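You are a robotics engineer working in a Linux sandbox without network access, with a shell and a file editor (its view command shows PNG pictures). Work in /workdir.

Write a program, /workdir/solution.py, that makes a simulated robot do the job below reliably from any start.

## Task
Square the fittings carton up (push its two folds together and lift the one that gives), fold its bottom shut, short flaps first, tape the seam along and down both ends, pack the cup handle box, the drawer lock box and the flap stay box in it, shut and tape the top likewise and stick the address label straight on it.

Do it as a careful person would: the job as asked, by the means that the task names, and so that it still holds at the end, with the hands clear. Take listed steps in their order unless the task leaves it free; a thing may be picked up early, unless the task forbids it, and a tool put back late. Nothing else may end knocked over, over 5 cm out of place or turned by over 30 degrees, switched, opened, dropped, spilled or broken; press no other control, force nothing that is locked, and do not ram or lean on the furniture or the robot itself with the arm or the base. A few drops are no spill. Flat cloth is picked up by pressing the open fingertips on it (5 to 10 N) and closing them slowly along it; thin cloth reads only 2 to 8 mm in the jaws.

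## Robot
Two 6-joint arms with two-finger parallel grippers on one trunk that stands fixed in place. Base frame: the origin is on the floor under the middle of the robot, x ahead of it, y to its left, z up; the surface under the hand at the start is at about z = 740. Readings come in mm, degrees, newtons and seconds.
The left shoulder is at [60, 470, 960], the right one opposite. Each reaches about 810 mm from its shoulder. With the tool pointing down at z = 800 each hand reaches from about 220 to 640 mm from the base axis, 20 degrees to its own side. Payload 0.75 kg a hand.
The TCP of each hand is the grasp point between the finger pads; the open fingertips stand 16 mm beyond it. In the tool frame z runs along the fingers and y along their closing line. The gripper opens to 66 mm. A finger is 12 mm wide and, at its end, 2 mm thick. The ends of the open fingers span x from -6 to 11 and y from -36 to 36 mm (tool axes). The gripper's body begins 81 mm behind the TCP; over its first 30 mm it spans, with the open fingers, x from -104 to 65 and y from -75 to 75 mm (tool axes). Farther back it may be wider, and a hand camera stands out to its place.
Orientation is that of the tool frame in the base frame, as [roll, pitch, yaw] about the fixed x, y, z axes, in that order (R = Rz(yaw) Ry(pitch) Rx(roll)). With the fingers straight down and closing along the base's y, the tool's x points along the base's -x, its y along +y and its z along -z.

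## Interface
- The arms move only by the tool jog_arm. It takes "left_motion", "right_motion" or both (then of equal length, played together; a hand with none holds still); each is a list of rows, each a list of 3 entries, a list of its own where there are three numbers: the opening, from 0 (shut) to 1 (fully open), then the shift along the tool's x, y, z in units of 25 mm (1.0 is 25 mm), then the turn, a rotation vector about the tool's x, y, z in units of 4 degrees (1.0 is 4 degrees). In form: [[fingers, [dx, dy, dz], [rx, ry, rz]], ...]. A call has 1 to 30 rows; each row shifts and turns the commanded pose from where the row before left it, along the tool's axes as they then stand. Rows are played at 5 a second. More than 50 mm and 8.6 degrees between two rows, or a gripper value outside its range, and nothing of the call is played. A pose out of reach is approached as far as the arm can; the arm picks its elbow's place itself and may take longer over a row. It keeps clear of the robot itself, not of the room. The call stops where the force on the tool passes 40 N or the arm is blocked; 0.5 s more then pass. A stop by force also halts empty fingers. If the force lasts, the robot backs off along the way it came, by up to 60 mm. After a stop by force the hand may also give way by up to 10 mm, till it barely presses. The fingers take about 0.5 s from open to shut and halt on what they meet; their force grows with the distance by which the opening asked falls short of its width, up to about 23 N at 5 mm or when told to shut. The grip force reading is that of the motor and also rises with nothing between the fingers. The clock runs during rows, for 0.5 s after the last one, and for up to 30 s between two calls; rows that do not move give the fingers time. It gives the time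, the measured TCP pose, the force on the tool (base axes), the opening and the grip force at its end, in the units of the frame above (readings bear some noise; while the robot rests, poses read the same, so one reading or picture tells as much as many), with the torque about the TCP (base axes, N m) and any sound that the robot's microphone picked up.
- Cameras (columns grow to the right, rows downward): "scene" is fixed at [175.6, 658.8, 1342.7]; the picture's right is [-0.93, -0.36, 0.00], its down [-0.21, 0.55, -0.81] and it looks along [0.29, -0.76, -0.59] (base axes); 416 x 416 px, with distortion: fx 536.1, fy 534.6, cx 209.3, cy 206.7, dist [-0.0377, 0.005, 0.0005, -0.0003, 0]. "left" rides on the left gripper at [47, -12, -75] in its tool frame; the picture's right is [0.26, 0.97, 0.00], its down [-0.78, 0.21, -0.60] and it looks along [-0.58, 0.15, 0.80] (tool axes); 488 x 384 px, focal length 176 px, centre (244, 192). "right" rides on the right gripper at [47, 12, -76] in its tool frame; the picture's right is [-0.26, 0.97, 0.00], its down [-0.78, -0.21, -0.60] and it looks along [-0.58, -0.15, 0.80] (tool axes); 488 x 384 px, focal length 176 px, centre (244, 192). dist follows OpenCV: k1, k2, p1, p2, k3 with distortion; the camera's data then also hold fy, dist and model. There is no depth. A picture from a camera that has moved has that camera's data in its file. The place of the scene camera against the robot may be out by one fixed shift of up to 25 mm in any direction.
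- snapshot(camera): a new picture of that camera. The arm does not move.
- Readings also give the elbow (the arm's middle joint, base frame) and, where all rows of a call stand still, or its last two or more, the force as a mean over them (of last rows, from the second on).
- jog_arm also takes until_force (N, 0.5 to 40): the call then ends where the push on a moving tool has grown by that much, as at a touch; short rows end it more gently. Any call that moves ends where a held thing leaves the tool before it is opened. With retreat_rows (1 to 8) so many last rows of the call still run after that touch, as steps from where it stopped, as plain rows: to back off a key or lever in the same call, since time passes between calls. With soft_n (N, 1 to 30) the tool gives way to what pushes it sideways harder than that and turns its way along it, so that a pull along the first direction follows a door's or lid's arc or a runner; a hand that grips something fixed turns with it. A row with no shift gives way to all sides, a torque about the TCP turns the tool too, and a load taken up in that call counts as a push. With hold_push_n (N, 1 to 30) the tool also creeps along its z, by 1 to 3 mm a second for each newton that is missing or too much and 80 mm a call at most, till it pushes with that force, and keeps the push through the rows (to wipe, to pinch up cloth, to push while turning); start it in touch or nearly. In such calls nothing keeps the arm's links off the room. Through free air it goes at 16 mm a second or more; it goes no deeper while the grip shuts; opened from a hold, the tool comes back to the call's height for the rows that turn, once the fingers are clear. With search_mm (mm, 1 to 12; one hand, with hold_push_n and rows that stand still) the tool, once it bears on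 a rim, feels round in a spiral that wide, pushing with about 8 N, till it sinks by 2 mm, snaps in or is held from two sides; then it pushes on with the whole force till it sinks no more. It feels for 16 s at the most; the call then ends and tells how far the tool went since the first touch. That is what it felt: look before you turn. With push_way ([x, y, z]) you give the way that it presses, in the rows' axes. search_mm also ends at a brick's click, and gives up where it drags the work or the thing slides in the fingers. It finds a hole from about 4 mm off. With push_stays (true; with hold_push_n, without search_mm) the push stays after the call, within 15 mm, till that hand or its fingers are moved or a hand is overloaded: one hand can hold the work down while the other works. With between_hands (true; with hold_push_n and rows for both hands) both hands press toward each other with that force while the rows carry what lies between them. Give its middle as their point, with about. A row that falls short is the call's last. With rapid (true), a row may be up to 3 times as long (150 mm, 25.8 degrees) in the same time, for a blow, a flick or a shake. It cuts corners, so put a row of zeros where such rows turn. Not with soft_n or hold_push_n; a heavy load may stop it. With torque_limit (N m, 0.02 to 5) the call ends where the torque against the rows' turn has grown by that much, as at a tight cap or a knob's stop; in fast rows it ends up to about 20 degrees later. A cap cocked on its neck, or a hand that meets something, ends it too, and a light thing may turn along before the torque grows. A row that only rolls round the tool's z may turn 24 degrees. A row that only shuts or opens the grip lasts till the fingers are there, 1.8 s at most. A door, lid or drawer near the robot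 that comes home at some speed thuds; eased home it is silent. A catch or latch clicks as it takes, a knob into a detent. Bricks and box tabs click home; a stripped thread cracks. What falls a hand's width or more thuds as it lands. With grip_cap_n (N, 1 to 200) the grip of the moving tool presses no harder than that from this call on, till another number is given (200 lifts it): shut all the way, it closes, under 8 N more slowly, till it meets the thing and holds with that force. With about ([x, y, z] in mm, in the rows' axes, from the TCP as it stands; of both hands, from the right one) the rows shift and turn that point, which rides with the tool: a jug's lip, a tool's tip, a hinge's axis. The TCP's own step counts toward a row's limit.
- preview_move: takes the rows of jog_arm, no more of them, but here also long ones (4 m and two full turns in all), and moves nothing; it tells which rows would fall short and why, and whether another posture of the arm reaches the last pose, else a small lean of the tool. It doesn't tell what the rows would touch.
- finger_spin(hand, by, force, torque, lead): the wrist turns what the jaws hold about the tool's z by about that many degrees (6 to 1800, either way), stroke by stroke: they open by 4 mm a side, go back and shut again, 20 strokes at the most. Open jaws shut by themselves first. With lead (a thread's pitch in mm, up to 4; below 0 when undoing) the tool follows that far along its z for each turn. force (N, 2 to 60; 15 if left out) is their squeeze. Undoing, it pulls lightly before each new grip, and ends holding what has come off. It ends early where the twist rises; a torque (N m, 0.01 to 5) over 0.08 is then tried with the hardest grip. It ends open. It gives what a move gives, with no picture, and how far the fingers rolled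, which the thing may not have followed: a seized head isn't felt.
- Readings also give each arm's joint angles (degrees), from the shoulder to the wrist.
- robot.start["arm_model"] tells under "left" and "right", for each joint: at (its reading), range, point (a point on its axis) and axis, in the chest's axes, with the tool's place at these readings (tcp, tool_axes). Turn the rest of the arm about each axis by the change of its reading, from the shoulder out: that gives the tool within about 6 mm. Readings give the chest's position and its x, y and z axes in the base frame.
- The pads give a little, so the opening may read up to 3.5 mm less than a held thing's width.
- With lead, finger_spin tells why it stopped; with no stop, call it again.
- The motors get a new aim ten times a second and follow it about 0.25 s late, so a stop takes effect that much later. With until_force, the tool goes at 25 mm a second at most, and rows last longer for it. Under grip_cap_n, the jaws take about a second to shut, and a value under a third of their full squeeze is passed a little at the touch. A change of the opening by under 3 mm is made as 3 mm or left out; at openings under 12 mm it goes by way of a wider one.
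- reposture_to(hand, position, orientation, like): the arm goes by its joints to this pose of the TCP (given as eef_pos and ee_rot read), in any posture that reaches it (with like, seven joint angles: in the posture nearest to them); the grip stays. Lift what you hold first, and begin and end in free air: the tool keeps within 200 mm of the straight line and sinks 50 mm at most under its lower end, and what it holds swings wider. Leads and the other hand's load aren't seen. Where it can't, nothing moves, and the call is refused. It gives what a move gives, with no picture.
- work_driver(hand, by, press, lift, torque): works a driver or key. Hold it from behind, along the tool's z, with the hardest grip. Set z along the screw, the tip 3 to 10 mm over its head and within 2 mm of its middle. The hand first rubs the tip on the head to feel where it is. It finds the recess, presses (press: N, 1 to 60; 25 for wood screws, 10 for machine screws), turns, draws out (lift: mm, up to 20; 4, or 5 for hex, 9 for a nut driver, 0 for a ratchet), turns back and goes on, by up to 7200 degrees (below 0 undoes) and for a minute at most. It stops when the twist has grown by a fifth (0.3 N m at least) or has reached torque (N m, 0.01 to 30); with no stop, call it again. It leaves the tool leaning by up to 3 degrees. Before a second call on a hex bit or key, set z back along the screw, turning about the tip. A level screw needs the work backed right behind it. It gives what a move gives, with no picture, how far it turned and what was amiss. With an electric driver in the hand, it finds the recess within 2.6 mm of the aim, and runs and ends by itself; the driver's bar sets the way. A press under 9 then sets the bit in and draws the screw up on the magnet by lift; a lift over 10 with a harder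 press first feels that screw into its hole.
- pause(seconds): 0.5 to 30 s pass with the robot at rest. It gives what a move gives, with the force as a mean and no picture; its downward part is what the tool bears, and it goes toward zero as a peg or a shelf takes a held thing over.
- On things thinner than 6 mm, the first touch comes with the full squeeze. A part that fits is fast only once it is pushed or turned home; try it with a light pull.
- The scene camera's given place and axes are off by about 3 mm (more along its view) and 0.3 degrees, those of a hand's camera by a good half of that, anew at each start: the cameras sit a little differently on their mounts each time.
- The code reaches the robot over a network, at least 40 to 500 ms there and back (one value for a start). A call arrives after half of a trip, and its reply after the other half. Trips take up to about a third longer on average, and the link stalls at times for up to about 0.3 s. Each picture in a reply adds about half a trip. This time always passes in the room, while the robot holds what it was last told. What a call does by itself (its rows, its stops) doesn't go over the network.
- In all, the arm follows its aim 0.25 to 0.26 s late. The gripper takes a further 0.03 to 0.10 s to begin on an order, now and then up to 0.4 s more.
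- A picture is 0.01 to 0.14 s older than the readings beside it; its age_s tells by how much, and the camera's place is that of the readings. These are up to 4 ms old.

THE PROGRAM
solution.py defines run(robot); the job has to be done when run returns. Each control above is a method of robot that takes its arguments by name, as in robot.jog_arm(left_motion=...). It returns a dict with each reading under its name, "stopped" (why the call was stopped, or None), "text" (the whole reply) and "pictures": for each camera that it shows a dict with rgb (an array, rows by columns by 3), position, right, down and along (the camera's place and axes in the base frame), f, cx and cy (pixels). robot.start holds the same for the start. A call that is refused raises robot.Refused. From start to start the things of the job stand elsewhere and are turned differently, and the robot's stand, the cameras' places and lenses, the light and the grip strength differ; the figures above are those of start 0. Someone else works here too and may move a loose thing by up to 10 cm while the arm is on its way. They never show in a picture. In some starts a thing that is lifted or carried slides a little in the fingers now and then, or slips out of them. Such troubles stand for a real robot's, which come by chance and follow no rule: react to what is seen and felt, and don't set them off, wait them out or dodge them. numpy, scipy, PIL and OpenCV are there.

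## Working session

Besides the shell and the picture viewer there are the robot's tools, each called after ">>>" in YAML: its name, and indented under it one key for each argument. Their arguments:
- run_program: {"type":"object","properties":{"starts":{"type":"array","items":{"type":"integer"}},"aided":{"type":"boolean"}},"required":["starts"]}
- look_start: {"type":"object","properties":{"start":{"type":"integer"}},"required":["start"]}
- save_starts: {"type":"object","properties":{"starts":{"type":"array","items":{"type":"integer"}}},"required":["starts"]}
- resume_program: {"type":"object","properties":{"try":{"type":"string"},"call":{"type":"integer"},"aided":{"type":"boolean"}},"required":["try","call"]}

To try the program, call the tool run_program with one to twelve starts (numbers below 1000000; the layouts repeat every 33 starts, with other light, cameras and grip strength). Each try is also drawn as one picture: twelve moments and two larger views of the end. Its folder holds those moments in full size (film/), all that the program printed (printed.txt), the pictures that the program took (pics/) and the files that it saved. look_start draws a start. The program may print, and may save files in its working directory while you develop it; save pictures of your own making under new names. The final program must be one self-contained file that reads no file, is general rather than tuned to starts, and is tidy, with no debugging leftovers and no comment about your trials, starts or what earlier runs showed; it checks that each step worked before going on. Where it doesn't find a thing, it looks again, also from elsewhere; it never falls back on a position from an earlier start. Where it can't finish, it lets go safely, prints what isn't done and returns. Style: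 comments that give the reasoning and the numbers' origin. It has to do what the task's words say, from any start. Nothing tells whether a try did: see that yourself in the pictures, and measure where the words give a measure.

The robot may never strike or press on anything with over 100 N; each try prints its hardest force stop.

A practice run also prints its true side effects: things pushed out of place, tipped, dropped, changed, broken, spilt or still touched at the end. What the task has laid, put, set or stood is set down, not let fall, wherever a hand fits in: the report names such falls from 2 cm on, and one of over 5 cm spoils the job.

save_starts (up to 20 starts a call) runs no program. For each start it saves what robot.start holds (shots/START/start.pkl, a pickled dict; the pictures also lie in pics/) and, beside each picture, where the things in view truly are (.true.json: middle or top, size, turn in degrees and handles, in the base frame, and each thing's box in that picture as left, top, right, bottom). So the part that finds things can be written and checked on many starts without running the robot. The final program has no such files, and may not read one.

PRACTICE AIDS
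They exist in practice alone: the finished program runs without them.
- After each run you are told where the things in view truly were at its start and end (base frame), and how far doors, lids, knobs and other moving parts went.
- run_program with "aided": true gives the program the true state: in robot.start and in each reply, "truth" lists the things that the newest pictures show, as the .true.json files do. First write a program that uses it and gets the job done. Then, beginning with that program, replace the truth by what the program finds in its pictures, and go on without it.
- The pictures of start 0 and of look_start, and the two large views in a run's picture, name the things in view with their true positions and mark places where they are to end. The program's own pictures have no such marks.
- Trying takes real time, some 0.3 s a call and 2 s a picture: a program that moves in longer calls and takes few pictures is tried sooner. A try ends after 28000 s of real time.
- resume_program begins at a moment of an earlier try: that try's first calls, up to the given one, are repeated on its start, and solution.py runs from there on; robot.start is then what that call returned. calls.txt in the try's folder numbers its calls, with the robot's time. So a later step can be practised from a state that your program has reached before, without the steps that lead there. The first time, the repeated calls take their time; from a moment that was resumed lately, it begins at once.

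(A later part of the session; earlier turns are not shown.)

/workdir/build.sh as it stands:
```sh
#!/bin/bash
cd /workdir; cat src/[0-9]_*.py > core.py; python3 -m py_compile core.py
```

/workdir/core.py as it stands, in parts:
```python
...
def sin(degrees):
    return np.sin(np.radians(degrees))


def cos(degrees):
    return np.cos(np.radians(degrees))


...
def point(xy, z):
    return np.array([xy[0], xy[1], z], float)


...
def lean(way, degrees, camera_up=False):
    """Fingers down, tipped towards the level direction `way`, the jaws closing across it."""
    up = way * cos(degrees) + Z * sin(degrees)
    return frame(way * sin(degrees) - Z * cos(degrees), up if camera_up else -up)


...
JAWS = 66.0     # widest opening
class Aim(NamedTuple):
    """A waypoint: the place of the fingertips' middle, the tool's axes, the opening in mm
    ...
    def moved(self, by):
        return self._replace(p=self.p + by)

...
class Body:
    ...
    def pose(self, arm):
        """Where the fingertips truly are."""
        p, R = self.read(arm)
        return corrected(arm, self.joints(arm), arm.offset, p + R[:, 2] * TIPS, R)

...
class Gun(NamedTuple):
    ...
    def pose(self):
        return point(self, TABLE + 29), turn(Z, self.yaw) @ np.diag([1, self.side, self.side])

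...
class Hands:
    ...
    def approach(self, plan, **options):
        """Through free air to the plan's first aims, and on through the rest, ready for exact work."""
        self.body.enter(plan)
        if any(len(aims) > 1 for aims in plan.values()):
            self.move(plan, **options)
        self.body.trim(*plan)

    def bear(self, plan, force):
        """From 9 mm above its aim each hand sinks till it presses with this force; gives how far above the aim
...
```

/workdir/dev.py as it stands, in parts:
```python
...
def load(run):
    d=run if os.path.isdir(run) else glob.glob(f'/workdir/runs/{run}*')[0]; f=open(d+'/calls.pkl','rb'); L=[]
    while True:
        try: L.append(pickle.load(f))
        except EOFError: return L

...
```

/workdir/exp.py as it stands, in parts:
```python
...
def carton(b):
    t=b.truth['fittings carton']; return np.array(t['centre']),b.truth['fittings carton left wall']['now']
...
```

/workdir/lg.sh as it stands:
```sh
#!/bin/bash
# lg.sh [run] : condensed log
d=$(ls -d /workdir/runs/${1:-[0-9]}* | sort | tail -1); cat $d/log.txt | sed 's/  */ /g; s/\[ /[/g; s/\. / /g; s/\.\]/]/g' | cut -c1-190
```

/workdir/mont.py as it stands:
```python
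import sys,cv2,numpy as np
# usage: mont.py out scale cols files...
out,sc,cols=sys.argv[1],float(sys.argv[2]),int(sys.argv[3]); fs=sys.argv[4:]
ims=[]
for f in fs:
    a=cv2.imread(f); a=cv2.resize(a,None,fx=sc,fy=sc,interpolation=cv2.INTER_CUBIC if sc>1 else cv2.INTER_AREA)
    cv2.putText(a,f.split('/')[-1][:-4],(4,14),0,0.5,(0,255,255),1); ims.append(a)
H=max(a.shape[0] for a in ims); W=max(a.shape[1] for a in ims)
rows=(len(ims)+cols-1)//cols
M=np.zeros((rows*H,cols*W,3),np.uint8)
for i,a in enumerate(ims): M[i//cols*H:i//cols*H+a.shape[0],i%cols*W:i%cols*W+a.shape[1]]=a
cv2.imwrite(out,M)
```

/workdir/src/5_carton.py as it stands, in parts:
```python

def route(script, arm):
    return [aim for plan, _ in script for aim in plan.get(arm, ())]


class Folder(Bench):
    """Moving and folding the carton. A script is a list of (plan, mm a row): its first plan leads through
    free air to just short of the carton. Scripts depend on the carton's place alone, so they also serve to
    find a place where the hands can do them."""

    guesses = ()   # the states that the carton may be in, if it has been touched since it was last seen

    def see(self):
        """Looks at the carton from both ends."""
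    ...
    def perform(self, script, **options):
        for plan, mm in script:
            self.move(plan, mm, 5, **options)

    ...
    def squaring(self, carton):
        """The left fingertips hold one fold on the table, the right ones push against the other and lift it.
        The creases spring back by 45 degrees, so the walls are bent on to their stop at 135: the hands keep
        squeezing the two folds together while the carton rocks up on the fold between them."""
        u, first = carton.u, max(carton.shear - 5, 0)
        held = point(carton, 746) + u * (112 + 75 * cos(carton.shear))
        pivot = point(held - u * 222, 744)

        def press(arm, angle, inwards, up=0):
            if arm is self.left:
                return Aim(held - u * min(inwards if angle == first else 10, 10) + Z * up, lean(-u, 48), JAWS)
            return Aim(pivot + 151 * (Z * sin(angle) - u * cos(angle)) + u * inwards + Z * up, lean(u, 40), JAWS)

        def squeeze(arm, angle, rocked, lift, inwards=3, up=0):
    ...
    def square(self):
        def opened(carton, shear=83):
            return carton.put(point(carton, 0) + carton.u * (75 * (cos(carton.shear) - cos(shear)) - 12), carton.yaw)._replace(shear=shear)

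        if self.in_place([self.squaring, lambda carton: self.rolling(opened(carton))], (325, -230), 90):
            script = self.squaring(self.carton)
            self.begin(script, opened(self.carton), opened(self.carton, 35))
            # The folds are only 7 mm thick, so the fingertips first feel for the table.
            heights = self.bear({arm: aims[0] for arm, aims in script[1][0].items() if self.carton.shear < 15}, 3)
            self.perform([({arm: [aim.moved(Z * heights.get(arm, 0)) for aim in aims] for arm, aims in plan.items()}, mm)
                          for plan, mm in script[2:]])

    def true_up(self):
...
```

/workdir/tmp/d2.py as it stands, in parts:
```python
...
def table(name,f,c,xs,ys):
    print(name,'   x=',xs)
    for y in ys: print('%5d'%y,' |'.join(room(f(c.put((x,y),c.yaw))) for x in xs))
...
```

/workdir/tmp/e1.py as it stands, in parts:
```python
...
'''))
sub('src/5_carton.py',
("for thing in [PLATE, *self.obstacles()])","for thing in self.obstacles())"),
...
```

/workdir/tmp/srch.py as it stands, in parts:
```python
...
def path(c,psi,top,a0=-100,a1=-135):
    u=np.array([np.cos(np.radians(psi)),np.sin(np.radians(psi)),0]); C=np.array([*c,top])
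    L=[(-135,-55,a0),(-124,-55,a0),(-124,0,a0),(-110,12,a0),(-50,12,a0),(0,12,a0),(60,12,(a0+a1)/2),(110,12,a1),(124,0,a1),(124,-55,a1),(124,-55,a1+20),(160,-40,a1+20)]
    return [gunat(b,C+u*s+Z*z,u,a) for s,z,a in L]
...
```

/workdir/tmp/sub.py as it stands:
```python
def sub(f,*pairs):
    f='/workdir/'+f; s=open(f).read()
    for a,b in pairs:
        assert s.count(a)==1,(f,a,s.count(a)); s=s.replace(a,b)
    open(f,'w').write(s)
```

```bash
cd /workdir && ./lg.sh 060 | sed -n '/== CP/,$p' | cut -c1-150
```

```text
== CP 53 t88
#54 t92 l [382 -111 914] e[-3 2 -10] F[-3 4 0] o65 | r [382 -350 914] e[0 1 1] F[-2 0 -1] o66
 find_carton [381 -233 90.2 1.3 0 0 0 1 0 ] agree 1.00 in[335 -155 818] -90 backW=178 leftW=2 rightW=2
== STEP square
#57 t95 l [381 -133 840] e[-2 4 -12] F[-1 3 0] o0 | r [381 -333 840] e[-2 3 0] F[0 -2 1] o0
 still_there 1.0 agree 0.99 
#60 t97 l [381 -133 775] e[-3 1 -4] F[0 0 1] o0 | r [381 -333 775] e[1 3 2] F[1 0 1] o0
#61 t98 l [381 -133 759] e[0 1 -1] F[0 1 1] o0 | r [381 -333 759] e[0 0 0] F[0 0 1] o0
#62 t99 l [381 -133 758] e[0 1 -1] F[-2 5 1] o0 | r [381 -333 758] e[0 0 0] F[0 0 0] o0
#63 t100 l [381 -133 756] e[0 1 -1] F[-3 5 1] o0 | r [381 -333 756] e[-1 0 1] F[0 -1 2] o0
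#64 t101 l [381 -133 754] e[0 1 0] F[-3 4 2] o0 | r [381 -333 754] e[-1 0 1] F[-1 -1 4] o0
#65 t102 l [381 -133 753] e[1 -1 2] F[-2 6 2] o0 | r [381 -333 753] e[-1 0 2] F[-1 -2 4] o0
#66 t103 l [381 -133 752] e[1 -1 4] F[-3 6 6] o0 | r [381 -333 751] e[0 0 3] F[-5 -4 12] o0
#67 t106 l [325 -90 752] e[4 0 2] F[3 -5 3] o0 | r [325 -290 751] e[8 -3 5] F[5 -1 8] o0
#68 t108 l [325 -90 842] e[2 -1 3] F[1 -1 -2] o0 | r [325 -290 841] e[1 0 0] F[-1 0 -1] o0
== CP 68 t108
#69 t110 l [325 -70 914] e[1 1 2] F[0 -3 -2] o66 | r [325 -310 914] e[1 0 1] F[-2 0 0] o66
 find_carton [330.7 -192.2 89 1.6 0 0 0 1 0 ] agree 1.00 in[287 -114 818] -91 backW=178 leftW=2 rightW=2
== STEP square
#72 t112 l [334 9 866] e[4 -1 5] F[3 -2 -2] o66 | r [327 -392 864] e[-1 3 2] F[0 0 1] o66
#73 t113 l [334 9 771] e[3 -1 4] F[-1 1 2] o66 | r [327 -392 769] e[-2 3 0] F[0 1 2] o66
 still_there 1.0 agree 0.98 
#76 t115 l [334 9 755] e[3 -2 2] F[-2 2 2] o66 | r [327 -392 753] e[1 0 1] F[-2 0 2] o66
#77 t116 l [334 9 754] e[3 -2 1] F[-2 2 2] o66 | r [327 -392 752] e[2 0 1] F[-1 0 3] o66
#78 t117 l [334 9 752] e[3 -2 2] F[-1 2 2] o66 | r [327 -392 750] e[3 0 2] F[-2 0 2] o66
#79 t118 l [334 9 750] e[3 -2 2] F[-2 1 2] o66 | r [327 -392 748] e[4 0 1] F[-1 0 1] o66
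#80 t119 l [334 9 749] e[2 -2 2] F[-1 1 1] o66 | r [327 -392 747] e[4 0 1] F[-2 0 2] o66
#81 t120 l [334 9 748] e[2 -3 2] F[0 2 2] o66 | r [327 -392 746] e[4 0 2] F[-2 0 2] o66
#82 t121 l [334 9 746] e[2 -3 3] F[-1 0 2] o66 | r [327 -392 744] e[5 0 1] F[-3 -1 7] o66
#83 t122 l [334 9 744] e[2 -3 2] F[-1 2 1] o66 | r [327 -392 744] e[5 0 1] F[-4 -2 8] o66
#84 t123 l [334 9 743] e[2 -3 3] F[-2 1 1] o66 | r [327 -392 744] e[5 0 1] F[-4 -2 8] o66
#85 t124 l [334 9 742] e[2 -3 4] F[-2 4 4] o66 | r [327 -392 744] e[5 0 1] F[-4 -2 8] o66
#86 t125 l [334 9 740] e[3 -4 6] F[-2 5 6] o66 | r [327 -392 744] e[5 0 1] F[-3 -1 6] o66
 STOP stopped in row 6 (right hand): the force on the tool passed its limit at 40 N (the readings are from after the
#87 t126 l [344 -10 745] e[0 0 0] F[2 -4 2] o66 | r [336 -386 746] e[0 0 0] F[-1 0 0] o66
== HITCH Hitch('stopped in row 6 (right hand): the force on the tool passed its limit at 40 N (the readings are from after the stop); the commanded po
#88 t128 l [344 -10 745] e[0 0 2] F[-1 0 -1] o66
#89 t130 l [344 27 793] e[1 -1 11] F[1 -3 -2] o66
#90 t132 l [344 27 1010] e[-1 4 12] F[0 -1 -2] o66
#91 t136 l [310 330 1000] e[-2 4 8] F[1 0 0] o66
#92 t137 r [336 -386 746] e[0 -1 0] F[3 3 3] o66
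#93 t139 r [334 -418 799] e[-1 -5 0] F[-1 0 -2] o66
#94 t142 r [334 -418 1010] e[0 -5 0] F[0 0 -2] o66
#95 t145 r [310 -450 1000] e[2 -6 1] F[-3 -1 -2] o66
== CP 95 t145
#96 t149 l [334 -19 999] e[-2 4 12] F[-1 2 0] o66 | r [330 -258 999] e[3 -7 -2] F[-1 1 -2] o66
 find_carton [331.2 -198.1 89.3 1.1 0 0 0 1 0 ] agree 0.99 in[288 -119 818] -91 backW=178 leftW=2 rightW=2
== STEP square
#99 t152 l [332 -98 840] e[1 1 11] F[-2 4 -1] o0 | r [331 -298 840] e[4 -7 0] F[1 -1 1] o0
 still_there 1.0 agree 0.99 
#102 t154 l [332 -98 775] e[0 -2 1] F[0 0 0] o0 | r [331 -298 775] e[1 1 1] F[0 -1 1] o0
#103 t156 l [332 -98 759] e[-1 0 1] F[1 0 1] o0 | r [331 -298 759] e[1 1 1] F[0 1 0] o0
#104 t157 l [332 -98 758] e[-1 0 1] F[0 -1 0] o0 | r [331 -298 758] e[0 1 0] F[0 0 1] o0
#105 t158 l [332 -98 756] e[-1 1 0] F[0 0 1] o0 | r [331 -298 756] e[0 1 0] F[1 0 1] o0
#106 t159 l [332 -98 754] e[-1 1 0] F[0 2 3] o0 | r [331 -298 754] e[0 1 1] F[0 -1 5] o0
#107 t160 l [332 -98 753] e[-1 1 1] F[-2 3 4] o0 | r [331 -298 754] e[0 1 1] F[-1 -1 5] o0
#108 t161 l [332 -98 752] e[-1 1 2] F[-2 3 5] o0 | r [331 -298 754] e[0 1 1] F[-2 -1 9] o0
#109 t162 l [324 -90 752] e[0 1 2] F[3 -5 4] o0 | r [326 -290 754] e[4 -4 2] F[2 -3 11] o0
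#110 t164 l [324 -90 842] e[-1 1 0] F[1 0 -2] o0 | r [326 -290 844] e[-2 1 -1] F[-1 0 -2] o0
== CP 110 t164
#111 t166 l [325 -70 914] e[0 1 1] F[3 -3 -1] o66 | r [325 -310 914] e[-2 2 1] F[-3 0 0] o66
 find_carton [327.7 -192.8 89.5 1.4 0 0 0 1 0 ] agree 1.00 in[283 -115 818] -91 backW=178 leftW=2 rightW=2
== STEP square
#114 t168 l [329 8 866] e[4 1 2] F[3 -3 -3] o66 | r [326 -393 864] e[-2 4 2] F[1 1 2] o66
#115 t170 l [329 8 771] e[3 3 1] F[0 2 2] o66 | r [326 -393 769] e[-2 3 2] F[0 0 2] o66
 still_there 1.0 agree 0.98 
#118 t171 l [329 8 755] e[1 -2 1] F[-2 2 2] o66 | r [326 -393 753] e[2 -1 0] F[-2 0 2] o66
#119 t172 l [329 8 754] e[1 -2 1] F[-2 2 2] o66 | r [326 -393 752] e[2 -1 0] F[-3 1 2] o66
#120 t173 l [329 8 752] e[1 -2 2] F[-2 1 2] o66 | r [326 -393 750] e[2 -1 -1] F[-2 1 2] o66
#121 t174 l [329 8 750] e[1 -2 2] F[-2 1 2] o66 | r [326 -393 748] e[2 -1 0] F[-2 0 1] o66
#122 t175 l [329 8 749] e[1 -2 3] F[-1 1 2] o66 | r [326 -393 747] e[2 -1 0] F[-2 0 2] o66
#123 t176 l [329 8 748] e[2 -3 2] F[-2 2 1] o66 | r [326 -393 746] e[3 -1 0] F[-3 0 4] o66
#124 t177 l [329 8 746] e[2 -3 2] F[-2 2 1] o66 | r [326 -393 744] e[3 -2 1] F[-5 -3 14] o66
#125 t178 l [329 8 744] e[2 -3 2] F[-1 2 2] o66 | r [326 -393 744] e[3 -2 1] F[-5 -3 15] o66
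#126 t179 l [329 8 743] e[2 -3 3] F[-1 1 1] o66 | r [326 -393 744] e[3 -2 1] F[-5 -2 14] o66
#127 t180 l [329 8 742] e[2 -3 4] F[-2 3 3] o66 | r [326 -393 744] e[3 -2 1] F[-6 -3 13] o66
#128 t181 l [329 8 740] e[2 -4 6] F[-2 2 4] o66 | r [326 -393 744] e[3 -2 1] F[-5 -3 14] o66
#129 t182 l [329 8 738] e[2 -4 7] F[-5 7 10] o66 | r [326 -393 744] e[3 -2 1] F[-5 -4 13] o66
 STOP stopped in row 5 (right hand): the force on the tool passed its limit at 40 N (the readings are from after the
#130 t184 l [337 -9 745] e[0 0 0] F[2 -4 0] o66 | r [331 -392 746] e[0 0 0] F[1 0 3] o66
== HITCH Hitch('stopped in row 5 (right hand): the force on the tool passed its limit at 40 N (the readings are from after the stop); the commanded po
== stopped
```

```bash
cd /workdir && python3 - <<'E'
import sys; sys.path.insert(0,'tmp')
from sub import sub
sub('src/5_carton.py',
("""            if arm is self.left:
                return Aim(held - u * min(inwards if angle == first else 10, 10) + Z * up, lean(-u, 48), JAWS)
            return Aim(pivot + 151 * (Z * sin(angle) - u * cos(angle)) + u * inwards + Z * up, lean(u, 40), JAWS)
""","""            if arm is self.left:
                return Aim(held - u * min(inwards if angle == first else 10, 10) + Z * up, lean(-u, 48), JAWS)
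            return Aim(pivot + Z * (max(151 * sin(angle), 3.5) + up) + u * (inwards - 151 * cos(angle)), lean(u, 40), JAWS)
"""),
("held = point(carton, 746) + u","held = point(carton, TOUCH + 1.5) + u"),
("""def route(script, arm):""","""TOUCH = 746.0   # leaning fingertips touch the table at this height


def route(script, arm):"""),
("""            # The folds are only 7 mm thick, so the fingertips first feel for the table.
            heights = self.bear({arm: aims[0] for arm, aims in script[1][0].items() if self.carton.shear < 15}, 3)
            self.perform([({arm: [aim.moved(Z * heights.get(arm, 0)) for aim in aims] for arm, aims in plan.items()}, mm)
                          for plan, mm in script[2:]])
""","""            if self.carton.shear < 15:
                # The folds are only 7 mm thick, so the fingertips feel for the table.
                # Then they keep just off it: leaning as they do, they would dig in.
                self.bear({arm: aims[0] for arm, aims in script[1][0].items()}, 3)
                script = shifted(script, {arm: Z * (self.body.pose(arm)[0][2] - TOUCH) for arm in self.arms})
                self.approach({arm: [aims[0].moved(Z * 8), aims[0].moved(Z)] for arm, aims in script[1][0].items()}, mm=5)
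            self.perform(script[2:] if self.carton.shear < 15 else script[1:])
"""),
("""class Folder(Bench):""","""def shifted(script, by):
    return [({arm: [aim.moved(by.get(arm, 0)) for aim in aims] for arm, aims in plan.items()}, mm) for plan, mm in script]


class Folder(Bench):"""))
E
./build.sh; cat > solution.py <<'E'
import sys; sys.path.insert(0,'/workdir')
import dev
def run(robot): dev.run(robot,resume=('060',110),maxh=0)
E
```

```text
(no output)
```

>>> resume_program:
  try: "060_start30"
  call: 110
  aided: true

```text
start 30: the program ran to its end; ended at 309 s after 91 calls; force stops 1, the hardest at 40 N; side effects: none; picture: runs/061_start30/film.png
truly, at the start (base frame, mm): fittings carton middle [380.0, -155.0, 742.0], turned -90.0 degrees; cup handle box middle [278.0, 141.0, 761.0], turned -115.0 degrees; fittings carton inside top [335.0, -155.0, 818.0], turned -90.0 degrees; drawer lock box middle [369.0, 248.0, 760.0], turned -100.0 degrees; flap stay box middle [473.0, 21.0, 757.0], turned 179.0 degrees; address label middle [505.0, 140.0, 815.0], turned -90.0 degrees; fittings carton left bottom flap middle [295.0, -120.0, 748.0], turned to 0.0 degrees (shut 90.0, open 0.0); fittings carton left wall middle [380.0, -120.0, 748.0], turned to 2.0 degrees (shut 90.0, open 0.0); fittings carton front bottom flap middle [291.0, -155.0, 742.0], turned to 0.0 degrees (shut 90.0, open 0.0); fittings carton left top flap middle [465.0, -120.0, 748.0], turned to 0.0 degrees (shut 90.0, open 0.0); fittings carton front top flap middle [469.0, -155.0, 742.0], turned to 0.0 degrees (shut 90.0, open 0.0); fittings carton back bottom flap middle [291.0, -305.0, 751.0], turned to 0.0 degrees (shut 90.0, open 0.0); fittings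 carton back wall middle [380.0, -305.0, 751.0], turned to 178.0 degrees (shut 90.0, open 0.0); label feeder middle [531.0, 140.0, 777.0], turned -90.0 degrees; fittings carton right bottom flap middle [295.0, -340.0, 744.0], turned to -0.0 degrees (shut 90.0, open 0.0); fittings carton right wall middle [380.0, -340.0, 744.0], turned to 2.0 degrees (shut 90.0, open 0.0)
truly, at the end (base frame, mm): fittings carton middle [330.0, -103.0, 742.0], turned -90.0 degrees; cup handle box middle [273.0, 231.0, 761.0], turned -90.0 degrees; fittings carton inside top [286.0, -103.0, 818.0], turned -90.0 degrees; drawer lock box middle [369.0, 248.0, 760.0], turned -100.0 degrees; flap stay box middle [484.0, 277.0, 757.0], turned 1.0 degrees; address label middle [505.0, 140.0, 815.0], turned -90.0 degrees; fittings carton back wall middle [330.0, -188.0, 869.0], turned to 124.4 degrees (shut 90.0, open 0.0); fittings carton back bottom flap middle [241.0, -187.0, 869.0], turned to 0.1 degrees (shut 90.0, open 0.0); fittings carton back top flap middle [419.0, -188.0, 869.0], turned to 0.1 degrees (shut 90.0, open 0.0); fittings carton left wall middle [330.0, -34.0, 807.0], turned to 55.6 degrees (shut 90.0, open 0.0); fittings carton right wall middle [330.0, -257.0, 805.0], turned to 55.6 degrees (shut 90.0, open 0.0); fittings carton left bottom flap middle [245.0, -34.0, 807.0], turned to 0.1 degrees (shut 90.0, open 0.0); fittings carton right bottom flap middle [245.0, -257.0, 804.0], turned to 0.0 degrees (shut 90.0, open 0.0); fittings carton left top flap middle [415.0, -34.0, 807.0], turned to 0.0 degrees (shut 90.0, open 0.0); fittings carton right top flap middle [415.0, -257.0, 804.0], turned to -0.4 degrees (shut 90.0, open 0.0); fittings carton front bottom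 flap middle [241.0, -103.0, 742.0], turned to 0.1 degrees (shut 90.0, open 0.0)
truly, parts that move: fittings carton left bottom flap turns from 90 (shut) to 0 (open) degrees: 0 at the start, 0 to 0.1 on the way, 0.1 at the end; fittings carton left wall turns from 90 (shut) to 0 (open) degrees: 2 at the start, 2 to 135 on the way, 55.6 at the end; fittings carton front bottom flap turns from 90 (shut) to 0 (open) degrees: 0 at the start, 0 to 0.2 on the way, 0.1 at the end; fittings carton left top flap turns from 90 (shut) to 0 (open) degrees: 0 at the start, 0 to 0 on the way, 0 at the end; fittings carton front top flap turns from 90 (shut) to 0 (open) degrees: 0 at the start, 0 to 1.3 on the way, 0.8 at the end; fittings carton back bottom flap turns from 90 (shut) to 0 (open) degrees: 0 at the start, 0 to 0.1 on the way, 0.1 at the end; fittings carton back wall turns from 90 (shut) to 0 (open) degrees: 178 at the start, 45 to 178 on the way, 124.4 at the end; fittings carton right bottom flap turns from 90 (shut) to 0 (open) degrees: -0 at the start, -0 to 0.1 on the way, 0 at the end
roll: the left hand can't work at [ 445. -154.  879.]
```

```bash
cd /workdir && ./lg.sh | cut -c1-150
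```

```text
== CP 110 t164
#111 t166 l [325 -70 914] e[0 1 1] F[3 -3 -1] o66 | r [325 -310 914] e[-2 3 1] F[-4 1 0] o66
 find_carton [327.5 -192.6 89.5 1.5 0 0 0 1 0 ] agree 1.00 in[283 -115 818] -91 backW=178 leftW=2 rightW=2
== STEP square
#114 t168 l [329 8 868] e[3 0 2] F[3 -4 -2] o66 | r [326 -393 868] e[-3 4 2] F[0 0 1] o66
#115 t170 l [329 8 772] e[2 2 1] F[-1 2 1] o66 | r [326 -393 772] e[0 3 2] F[0 0 1] o66
 still_there 1.0 agree 0.98 
#118 t171 l [329 8 756] e[2 -1 0] F[-2 1 2] o66 | r [326 -393 756] e[-2 0 -1] F[-1 1 2] o66
#119 t172 l [329 8 755] e[2 -1 1] F[-1 2 2] o66 | r [326 -393 755] e[-1 0 -1] F[-1 0 1] o66
#120 t174 l [329 8 754] e[3 -1 2] F[-1 0 1] o66 | r [326 -393 754] e[0 0 -1] F[-2 1 2] o66
#121 t175 l [329 8 752] e[3 -1 2] F[0 1 1] o66 | r [326 -393 752] e[2 0 0] F[-1 0 1] o66
#122 t176 l [329 8 750] e[3 -1 3] F[-2 2 2] o66 | r [326 -393 750] e[0 0 -1] F[-2 1 1] o66
#123 t177 l [329 8 749] e[3 -2 2] F[-2 1 2] o66 | r [326 -393 749] e[0 0 0] F[-2 0 1] o66
#124 t178 l [329 8 748] e[3 -2 2] F[-1 2 1] o66 | r [326 -393 748] e[0 0 0] F[-1 -1 3] o66
#125 t179 l [329 8 746] e[3 -2 2] F[-1 1 2] o66 | r [326 -393 746] e[0 0 -1] F[-3 0 4] o66
#126 t180 l [329 8 744] e[3 -2 2] F[-1 2 3] o66 | r [326 -393 746] e[0 0 -1] F[-3 0 5] o66
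#127 t181 l [329 8 743] e[3 -2 3] F[-1 2 2] o66 | r [326 -393 746] e[0 0 -1] F[-3 1 4] o66
#128 t182 l [329 8 742] e[3 -2 4] F[-2 4 4] o66 | r [326 -393 746] e[0 0 -1] F[-3 1 5] o66
#129 t183 l [329 8 740] e[4 -2 6] F[-3 6 9] o66 | r [326 -393 746] e[0 0 -1] F[-2 2 4] o66
#130 t184 l [329 8 755] e[3 -2 2] F[1 -2 -3] o66 | r [326 -393 755] e[3 -2 -1] F[3 -1 -2] o66
#131 t185 l [329 8 748] e[0 1 0] F[-1 1 1] o66 | r [326 -393 748] e[0 -1 0] F[-1 1 2] o66
#132 t187 l [329 -16 747] e[6 5 2] F[-6 15 10] o66 | r [326 -369 747] e[3 -12 -1] F[1 -12 12] o66
#134 t195 l [329 -16 747] e[8 4 -1] F[-1 9 4] o66 | r [327 -209 893] e[3 -5 -1] F[-3 -6 7] o66
#135 t199 l [329 -38 829] e[22 19 -14] F[1 17 -4] o66 | r [328 -169 876] e[11 -17 -4] F[-4 -18 9] o66
#136 t205 l [329 -6 740] e[1 -4 6] F[2 -2 2] o66 | r [327 -264 896] e[-2 0 -3] F[3 0 -1] o66
#137 t206 l [330 33 867] e[0 -2 1] F[1 -2 -2] o66 | r [327 -302 969] e[-3 1 -3] F[0 1 -2] o66
== CP 137 t206
#138 t208 l [329 -19 999] e[-3 -3 4] F[-3 3 -1] o66 | r [327 -258 999] e[-1 0 -3] F[1 0 -2] o66
 find_carton [331.7 -178.4 88.7 81.9 0 0 0 1 0 ] agree 0.98 in[287 -166 818] -91 backW=98 frontT=1 leftW=82 rightW=82
== STEP roll
#141 t211 l [335 -28 897] e[1 -2 1] F[0 0 1] o66 | r [328 -328 897] e[-2 2 0] F[0 0 1] o66
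#142 t212 l [335 -43 817] e[0 -1 4] F[-1 2 2] o66 | r [329 -313 817] e[0 1 1] F[-2 -1 2] o66
 still_there 1.0 agree 0.99 
#145 t214 l [334 -66 817] e[-21 -19 9] F[-1 3 2] o66 | r [329 -290 817] e[-6 10 0] F[1 -3 1] o66
#146 t220 l [332 -66 878] e[-10 -9 6] F[-1 4 4] o66 | r [332 -290 878] e[-7 9 -2] F[-2 -2 2] o66
#147 t222 l [332 -66 866] e[-13 -10 6] F[-1 4 4] o66 | r [332 -290 866] e[-5 9 -1] F[-1 -3 2] o66
#148 t223 l [332 -38 866] e[0 2 -3] F[2 -3 -4] o66 | r [332 -318 866] e[0 1 -2] F[-2 1 2] o66
#149 t225 l [332 -8 976] e[1 1 -3] F[2 -2 -2] o66 | r [332 -348 976] e[0 1 -2] F[0 0 -2] o66
== CP 149 t225
#150 t228 l [332 -59 1096] e[0 0 -3] F[-2 4 -2] o66 | r [332 -298 1096] e[0 0 -4] F[1 0 -2] o66
 find_carton [326.1 -167.6 92.1 67.6 0 0 0 1 0 ] agree 0.99 in[280 -141 818] -88 backW=112 frontT=1 leftW=68 rightW=68
== STEP square
#153 t231 l [320 -13 868] e[1 0 -2] F[0 -1 1] o66 | r [332 -332 998] e[-2 -1 -6] F[0 0 1] o66
#154 t233 l [320 -13 772] e[0 1 -4] F[-2 2 1] o66 | r [332 -332 903] e[-3 0 -3] F[0 0 2] o66
 still_there 1.0 agree 0.97 
#157 t235 l [320 -13 748] e[2 0 2] F[-1 2 2] o66 | r [332 -332 878] e[0 0 -1] F[0 0 2] o66
#158 t237 l [321 -37 748] e[1 1 2] F[-1 3 1] o66 | r [331 -308 878] e[0 -1 -2] F[1 -1 1] o66
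#159 t240 l [321 -37 748] e[1 1 2] F[-1 3 1] o66 | r [328 -231 894] e[1 -2 0] F[-2 -2 0] o66
#160 t244 l [322 -59 829] e[1 4 -5] F[-2 5 -2] o66 | r [327 -190 877] e[4 -1 3] F[-2 -4 8] o66
#161 t249 l [321 -27 740] e[-2 -3 6] F[1 -2 2] o66 | r [330 -285 897] e[1 5 4] F[1 2 7] o66
#162 t251 l [319 11 867] e[-1 0 1] F[1 -3 -1] o66 | r [332 -324 970] e[0 0 0] F[0 1 -2] o66
== CP 162 t251
#163 t253 l [321 -41 999] e[-4 -1 2] F[-3 2 0] o66 | r [330 -280 999] e[1 0 0] F[0 -1 -2] o66
 find_carton [328.9 -213.2 91.9 86.9 0 0 0 1 0 ] agree 0.99 in[284 -209 818] -88 backW=94 frontT=1 leftW=86 rightW=86
== STEP roll
#166 t255 l [324 -63 898] e[-3 -1 3] F[1 0 1] o66 | r [334 -363 898] e[1 2 -1] F[-2 1 1] o66
#167 t257 l [324 -78 818] e[0 0 2] F[-1 1 1] o66 | r [333 -348 818] e[3 -1 -2] F[-2 0 2] o66
 still_there 1.0 agree 0.99 
#170 t259 l [325 -101 818] e[-21 -13 10] F[-1 3 1] o66 | r [333 -325 818] e[-10 13 -2] F[3 -2 -2] o66
#171 t265 l [329 -101 878] e[-13 -9 10] F[-1 3 4] o66 | r [329 -325 878] e[-6 11 2] F[-2 -3 2] o66
#172 t266 l [329 -101 866] e[-14 -10 10] F[-1 4 3] o66 | r [329 -325 866] e[-3 10 2] F[-1 -3 2] o66
#173 t268 l [329 -73 866] e[-2 0 0] F[2 -3 -3] o66 | r [329 -353 866] e[0 2 2] F[-2 0 1] o66
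#174 t269 l [329 -43 976] e[-1 2 0] F[3 -2 -2] o66 | r [329 -383 976] e[-4 2 3] F[0 0 -3] o66
== CP 174 t269
#175 t273 l [329 -93 1096] e[-6 -1 1] F[-3 5 -3] o66 | r [329 -333 1096] e[-3 0 0] F[0 0 -1] o66
 find_carton [323.3 -251 92.8 108.5 0 0 0 1 0 ] agree 0.98 in[274 -182 818] -87 backW=108 frontT=1 leftW=72 rightW=72
== STEP roll
#178 t276 l [316 -101 894] e[-1 -1 0] F[0 0 1] o66 | r [331 -401 894] e[-3 2 0] F[-2 1 1] o66
#179 t277 l [317 -116 814] e[-2 1 2] F[-1 2 2] o66 | r [330 -386 814] e[-2 1 1] F[-1 0 1] o66
 still_there 1.0 agree 0.67 
#182 t279 l [318 -139 814] e[-16 -12 10] F[-1 4 1] o66 | r [329 -363 814] e[-9 12 0] F[2 -4 -4] o66
#183 t285 l [323 -139 878] e[-13 -8 7] F[-2 5 4] o66 | r [323 -363 878] e[-2 9 1] F[-1 -3 2] o66
#184 t286 l [323 -139 866] e[-14 -9 8] F[-2 5 4] o66 | r [323 -363 866] e[-2 8 2] F[-1 -2 3] o66
#185 t288 l [323 -111 866] e[-2 2 -4] F[2 -3 -3] o66 | r [323 -391 866] e[2 2 0] F[-2 1 2] o66
#186 t290 l [323 -81 976] e[-1 1 -3] F[3 -3 -2] o66 | r [323 -421 976] e[-1 0 1] F[0 0 -3] o66
== CP 186 t290
#187 t293 l [323 -103 1073] e[1 -2 2] F[2 -3 -1] o66 | r [323 -371 1096] e[0 0 1] F[0 -1 -1] o66
 find_carton [317.2 -287 96.4 106.7 0 0 0 1 0 ] agree 0.98 in[265 -225 818] -84 backW=108 frontT=1 leftW=72 rightW=72
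== STEP roll
#190 t296 l [301 -138 895] e[2 1 -2] F[0 0 0] o66 | r [334 -436 895] e[-1 1 0] F[-3 0 2] o66
#191 t298 l [302 -153 815] e[1 1 -3] F[-1 3 3] o66 | r [332 -421 815] e[-1 1 0] F[1 -2 1] o66
 still_there 1.0 agree 0.61 
#194 t300 l [305 -176 815] e[-14 -12 14] F[-2 4 2] o66 | r [330 -398 815] e[-6 13 1] F[1 -3 -2] o66
#195 t303 l [320 -53 819] e[-16 -18 13] F[2 -2 -2] o66 | r [320 -277 819] e[-6 10 5] F[2 -3 -3] o66
#196 t304 l [320 -53 815] e[-16 -18 17] F[-1 2 2] o66 | r [320 -277 815] e[-7 10 5] F[0 -2 0] o66
#197 t306 l [320 -25 815] e[1 1 1] F[2 -3 -3] o66 | r [320 -305 815] e[-1 0 1] F[-1 0 2] o66
#198 t308 l [320 5 925] e[1 1 -1] F[1 -1 -1] o66 | r [320 -335 925] e[0 0 1] F[0 1 -3] o66
== CP 198 t308
#199 t309 l [320 -45 994] e[-2 0 2] F[-3 2 -1] o66 | r [320 -285 994] e[1 -1 0] F[1 0 -2] o66
 find_carton [296.8 -173.8 7.5 131.8 0 0 0 1 0 ] agree 0.92 in[286 -103 818] -90 backW=124 frontT=1 leftW=56 rightW=56
== STEP roll
== HITCH Hitch("the left hand can't work at [445 -154 879]")
== stopped
```

```bash
cd /workdir && ls runs/061*/ runs/061*/film runs/061*/my; grep -n "def clamp_pose" -A22 exp.py
```

```text
runs/061_start30/:
calls.pkl
calls.txt
cp
film
film.png
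log.txt
my
pics
printed.txt
solution.py

runs/061_start30/film:
00_0s.png
01_34s.png
02_51s.png
03_74s.png
04_92s.png
05_108s.png
06_126s.png
07_153s.png
08_181s.png
09_220s.png
10_265s.png
11_309s.png

runs/061_start30/my:
112_left.png
113_right.png
116_left.png
117_right.png
139_left.png
140_right.png
143_left.png
144_right.png
151_left.png
152_right.png
155_left.png
156_right.png
164_left.png
165_right.png
168_left.png
169_right.png
176_left.png
177_right.png
180_left.png
181_right.png
188_left.png
189_right.png
192_left.png
193_right.png
200_left.png
201_right.png
63:def clamp_pose(h,c,ang,lam,gap):
64-    s=-SG[h]; Q=rot(Y,ang); R=Q@lean(-s*Y,90-lam); return tip(np.asarray(c,float)+Y*s*gap,R),R
65-def squeeze(b,x,yC,th,gam,e,push=3):
66-    C=np.array([x,yC,743.]); g=np.radians(gam); w=np.radians(th-gam); wall=np.array([0,-np.cos(w),np.sin(w)])
67-    A=C+222*np.array([0,np.cos(g),np.sin(g)])+wall*7; B=C+150*wall; d=unit(B-A)
68-    RL=lean(-Y,90-e); RR=lean(Y,40+gam*0.7)
69-    return (tip(A+d*push,RL,x=-6),RL),(tip(B-d*push,RR),RR)
70-def flap_pose(h,c,u,a,r=48,zh=913,ln=18,off=4):
71-    s=-SG[h]; a=np.radians(a); o=u*s; R=rot(np.cross(Z,o),ln)@frame(-Z,-np.cross(u,Z))
72-    return tip(np.array([c[0],c[1],zh])+o*111+r*(Z*np.cos(a)-o*np.sin(a))+off*(o*np.cos(a)+Z*np.sin(a)),R),R,0.0
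73-def hdg(a): return np.array([np.cos(np.radians(a)),np.sin(np.radians(a)),0])
74-def clamp2(h,c,psi,ang,lam,gap):
75-    """ang 0: D405 up; lam>0 tilts the hand toward its D405 side"""
76-    s=-SG[h]; u=hdg(psi); R=rot(u,ang)@lean(-s*u,90-lam); return tip(np.asarray(c,float)+u*s*gap,R),R
77-def both(b,f,L,**k): return b.move(**{h:[f(h,*a) for a in L] for h in HANDS},**k)
78-def flap2(c,o,half,zh,a,R,r=50,off=4):
79-    a=np.radians(a); return tip(np.array([c[0],c[1],zh])+o*half+r*(Z*np.cos(a)-o*np.sin(a))+off*(o*np.cos(a)+Z*np.sin(a)),R),R,0.0
80-def cstate(b,dflt=(360,-130,911,135)):
81-    if os.environ.get('DRY'): return np.array(dflt[:3],float),dflt[3]
82-    t=b.truth['fittings carton inside']; return np.array(t['top']),t['yaw']%180
83-def grab_gun2(b,beta=45,x0=30,H=np.array([315,-599,769.]),yaw=10):
84-    hd=hdg(yaw); side=np.cross(Z,hd); Rg=np.column_stack([hd,side,Z])
85-    G=H+hd*x0-Z*7; R=lean(hd,beta,True)
```

View /workdir/runs/061_start30/film.png

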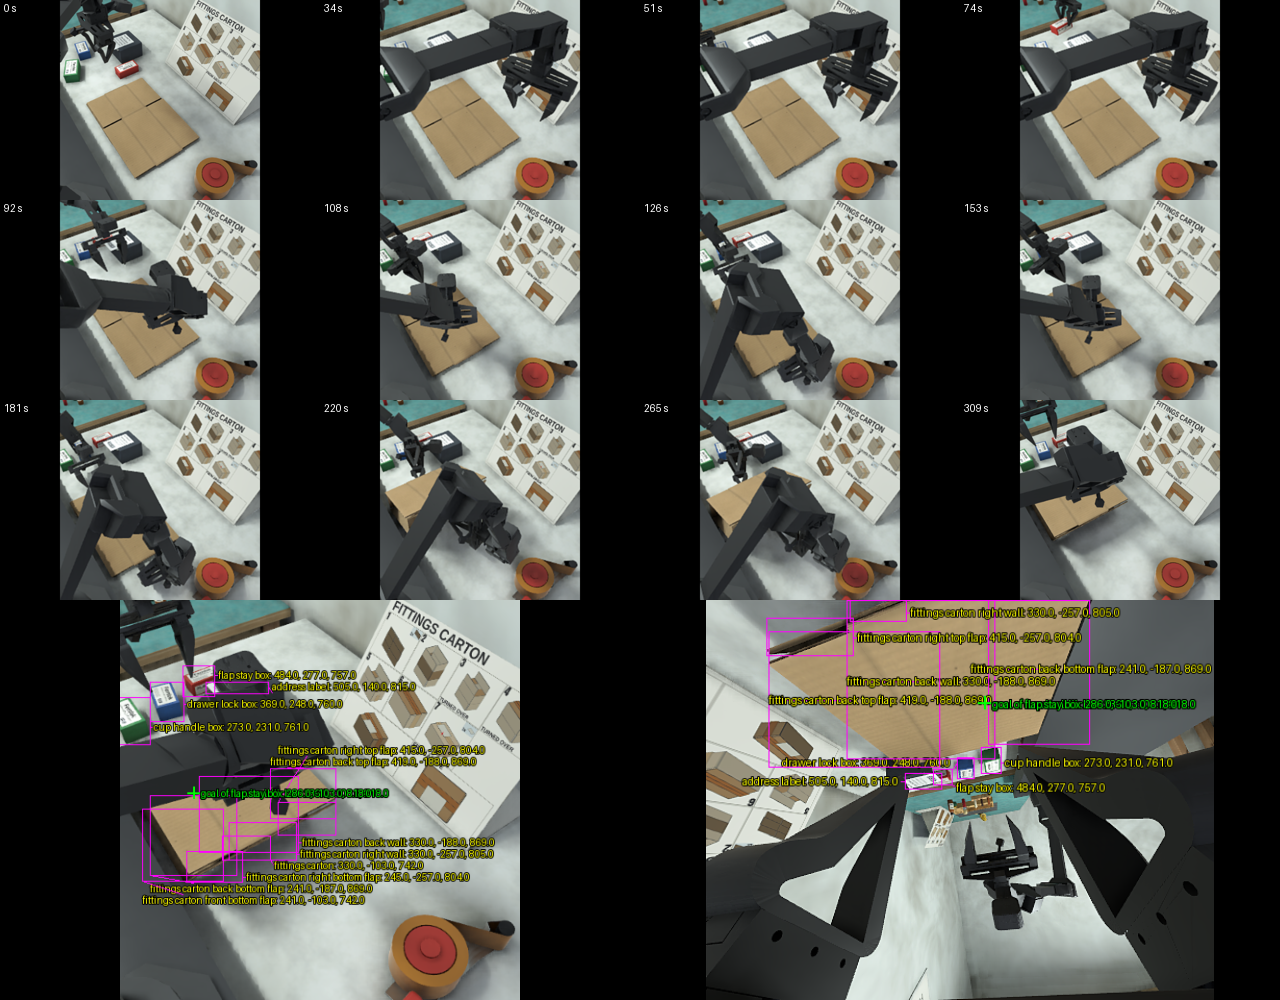

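```bash
cd /workdir && python3 mont.py tmp/m.png 0.9 3 runs/061*/film/09_220s.png runs/061*/my/143_left.png runs/061*/my/144_right.png; grep -n "^14[4-7]" -A0 runs/061*/calls.txt | cut -c1-300; tail -3 runs/061*/calls.txt | cut -c1-300
```

```text
144:144 212.8 s snapshot
145:145 214.4 s jog_arm
146:146 220.3 s jog_arm
147:147 221.5 s jog_arm
199 309.0 s jog_arm
200 309.1 s snapshot
201 309.2 s snapshot
```

View /workdir/tmp/m.png

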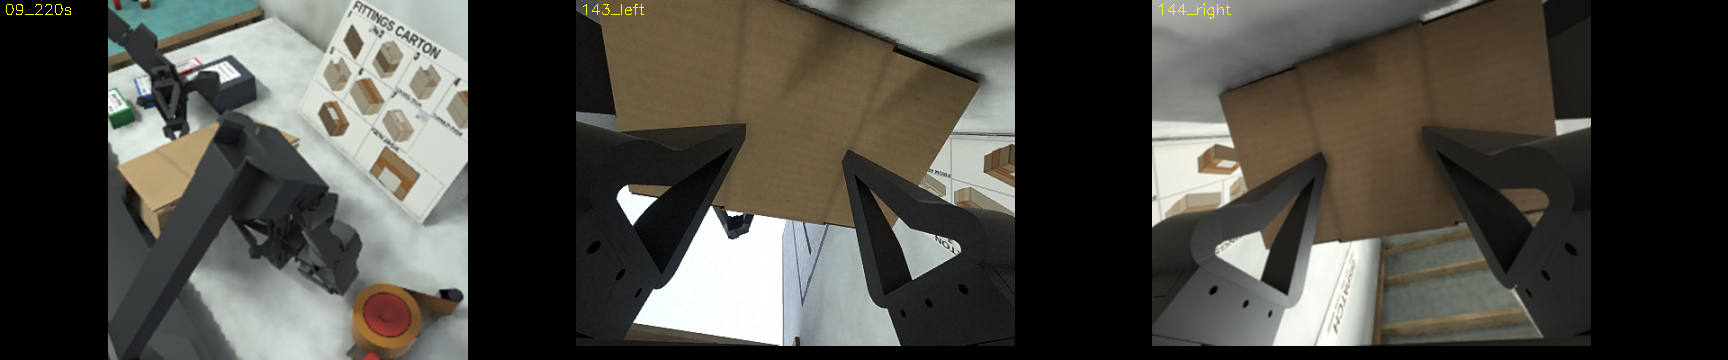

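```bash
cd /workdir && python3 - <<'E'
import dev,numpy as np
L=dev.load('061')
for n,name,k,r in L:
    if n in(142,145,146,147,148,167,170,171):
        print(n,name,r['left_eef_pos'],r['left_ee_rot'],r['right_eef_pos'],r['right_ee_rot'],r['left_wrist_force'],r['right_wrist_force'])
        print('   ',[(t['name'][16:],t.get('centre'),t.get('now')) for t in r.get('truth',[]) if 'wall' in t['name']])
E
```

```text
142 jog_arm [327.7, -32.6, 828.2] [169.0, 67.8, 75.6] [334.4, -329.4, 826.9] [179.8, 68.4, -93.7] [-0.8, 2.2, 1.6] [-2.2, -0.7, 2.2]
    [('right wall', [329.0, -289.0, 818.0], 81.9), ('left wall', [334.0, -66.0, 818.0], 81.9), ('back wall', [331.0, -188.0, 894.0], 98.1)]
145 jog_arm [307.1, -72.9, 833.5] [166.7, 68.4, 70.3] [329.8, -297.1, 825.5] [-179.4, 68.5, -91.0] [-1.4, 2.7, 2.4] [0.6, -2.6, 1.2]
    [('left wall', [335.0, -82.0, 813.0], 50.8), ('right wall', [337.0, -298.0, 869.0], 50.8), ('back wall', [336.0, -220.0, 911.0], 129.2)]
146 jog_arm [317.5, -61.8, 885.1] [-89.5, 5.5, 161.6] [335.2, -297.4, 879.3] [89.2, 0.4, -165.4] [-1.2, 3.7, 3.7] [-2.4, -1.9, 1.9]
    [('right wall', [323.0, -270.0, 894.0], 45.3), ('left wall', [320.0, -62.0, 813.0], 45.4), ('back wall', [322.0, -194.0, 924.0], 134.7)]
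147 jog_arm [314.5, -62.6, 872.9] [-89.6, 4.9, 161.3] [337.1, -297.4, 868.1] [89.1, 0.4, -165.6] [-0.6, 3.5, 3.6] [-1.3, -3.0, 2.0]
    [('right wall', [324.0, -271.0, 890.0], 40.2), ('left wall', [319.0, -64.0, 810.0], 40.2), ('back wall', [323.0, -202.0, 918.0], 139.8)]
148 jog_arm [327.5, -22.7, 864.6] [-90.4, 3.8, 162.8] [341.5, -333.5, 867.5] [89.5, 0.2, -167.4] [2.1, -2.9, -4.4] [-1.8, 0.8, 1.5]
    [('left wall', [321.0, -56.0, 814.0], 67.9), ('right wall', [330.0, -279.0, 813.0], 67.9), ('back wall', [327.0, -195.0, 884.0], 112.1)]
167 jog_arm [316.0, -67.0, 827.7] [168.5, 67.9, 78.0] [342.2, -365.9, 825.1] [-178.4, 68.4, -89.0] [-1.1, 1.2, 1.4] [-1.7, -0.3, 2.4]
    [('left wall', [325.0, -101.0, 819.0], 86.3), ('right wall', [332.0, -324.0, 818.0], 86.3), ('back wall', [329.0, -217.0, 895.0], 93.7)]
170 jog_arm [296.7, -102.5, 835.4] [167.3, 68.5, 74.7] [330.2, -328.4, 824.3] [177.2, 68.9, -90.5] [-0.9, 2.7, 1.4] [2.8, -2.0, -2.3]
    [('left wall', [326.0, -110.0, 814.0], 53.7), ('right wall', [340.0, -326.0, 868.0], 53.7), ('back wall', [334.0, -246.0, 912.0], 126.3)]
171 jog_arm [311.3, -96.1, 888.5] [-89.5, 5.3, 161.9] [333.5, -330.8, 883.9] [89.5, 0.5, -164.9] [-1.1, 3.2, 4.2] [-2.2, -3.3, 2.5]
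    [('right wall', [321.0, -305.0, 899.0], 48.1), ('left wall', [312.0, -99.0, 815.0], 48.1), ('back wall', [318.0, -225.0, 929.0], 131.9)]
```

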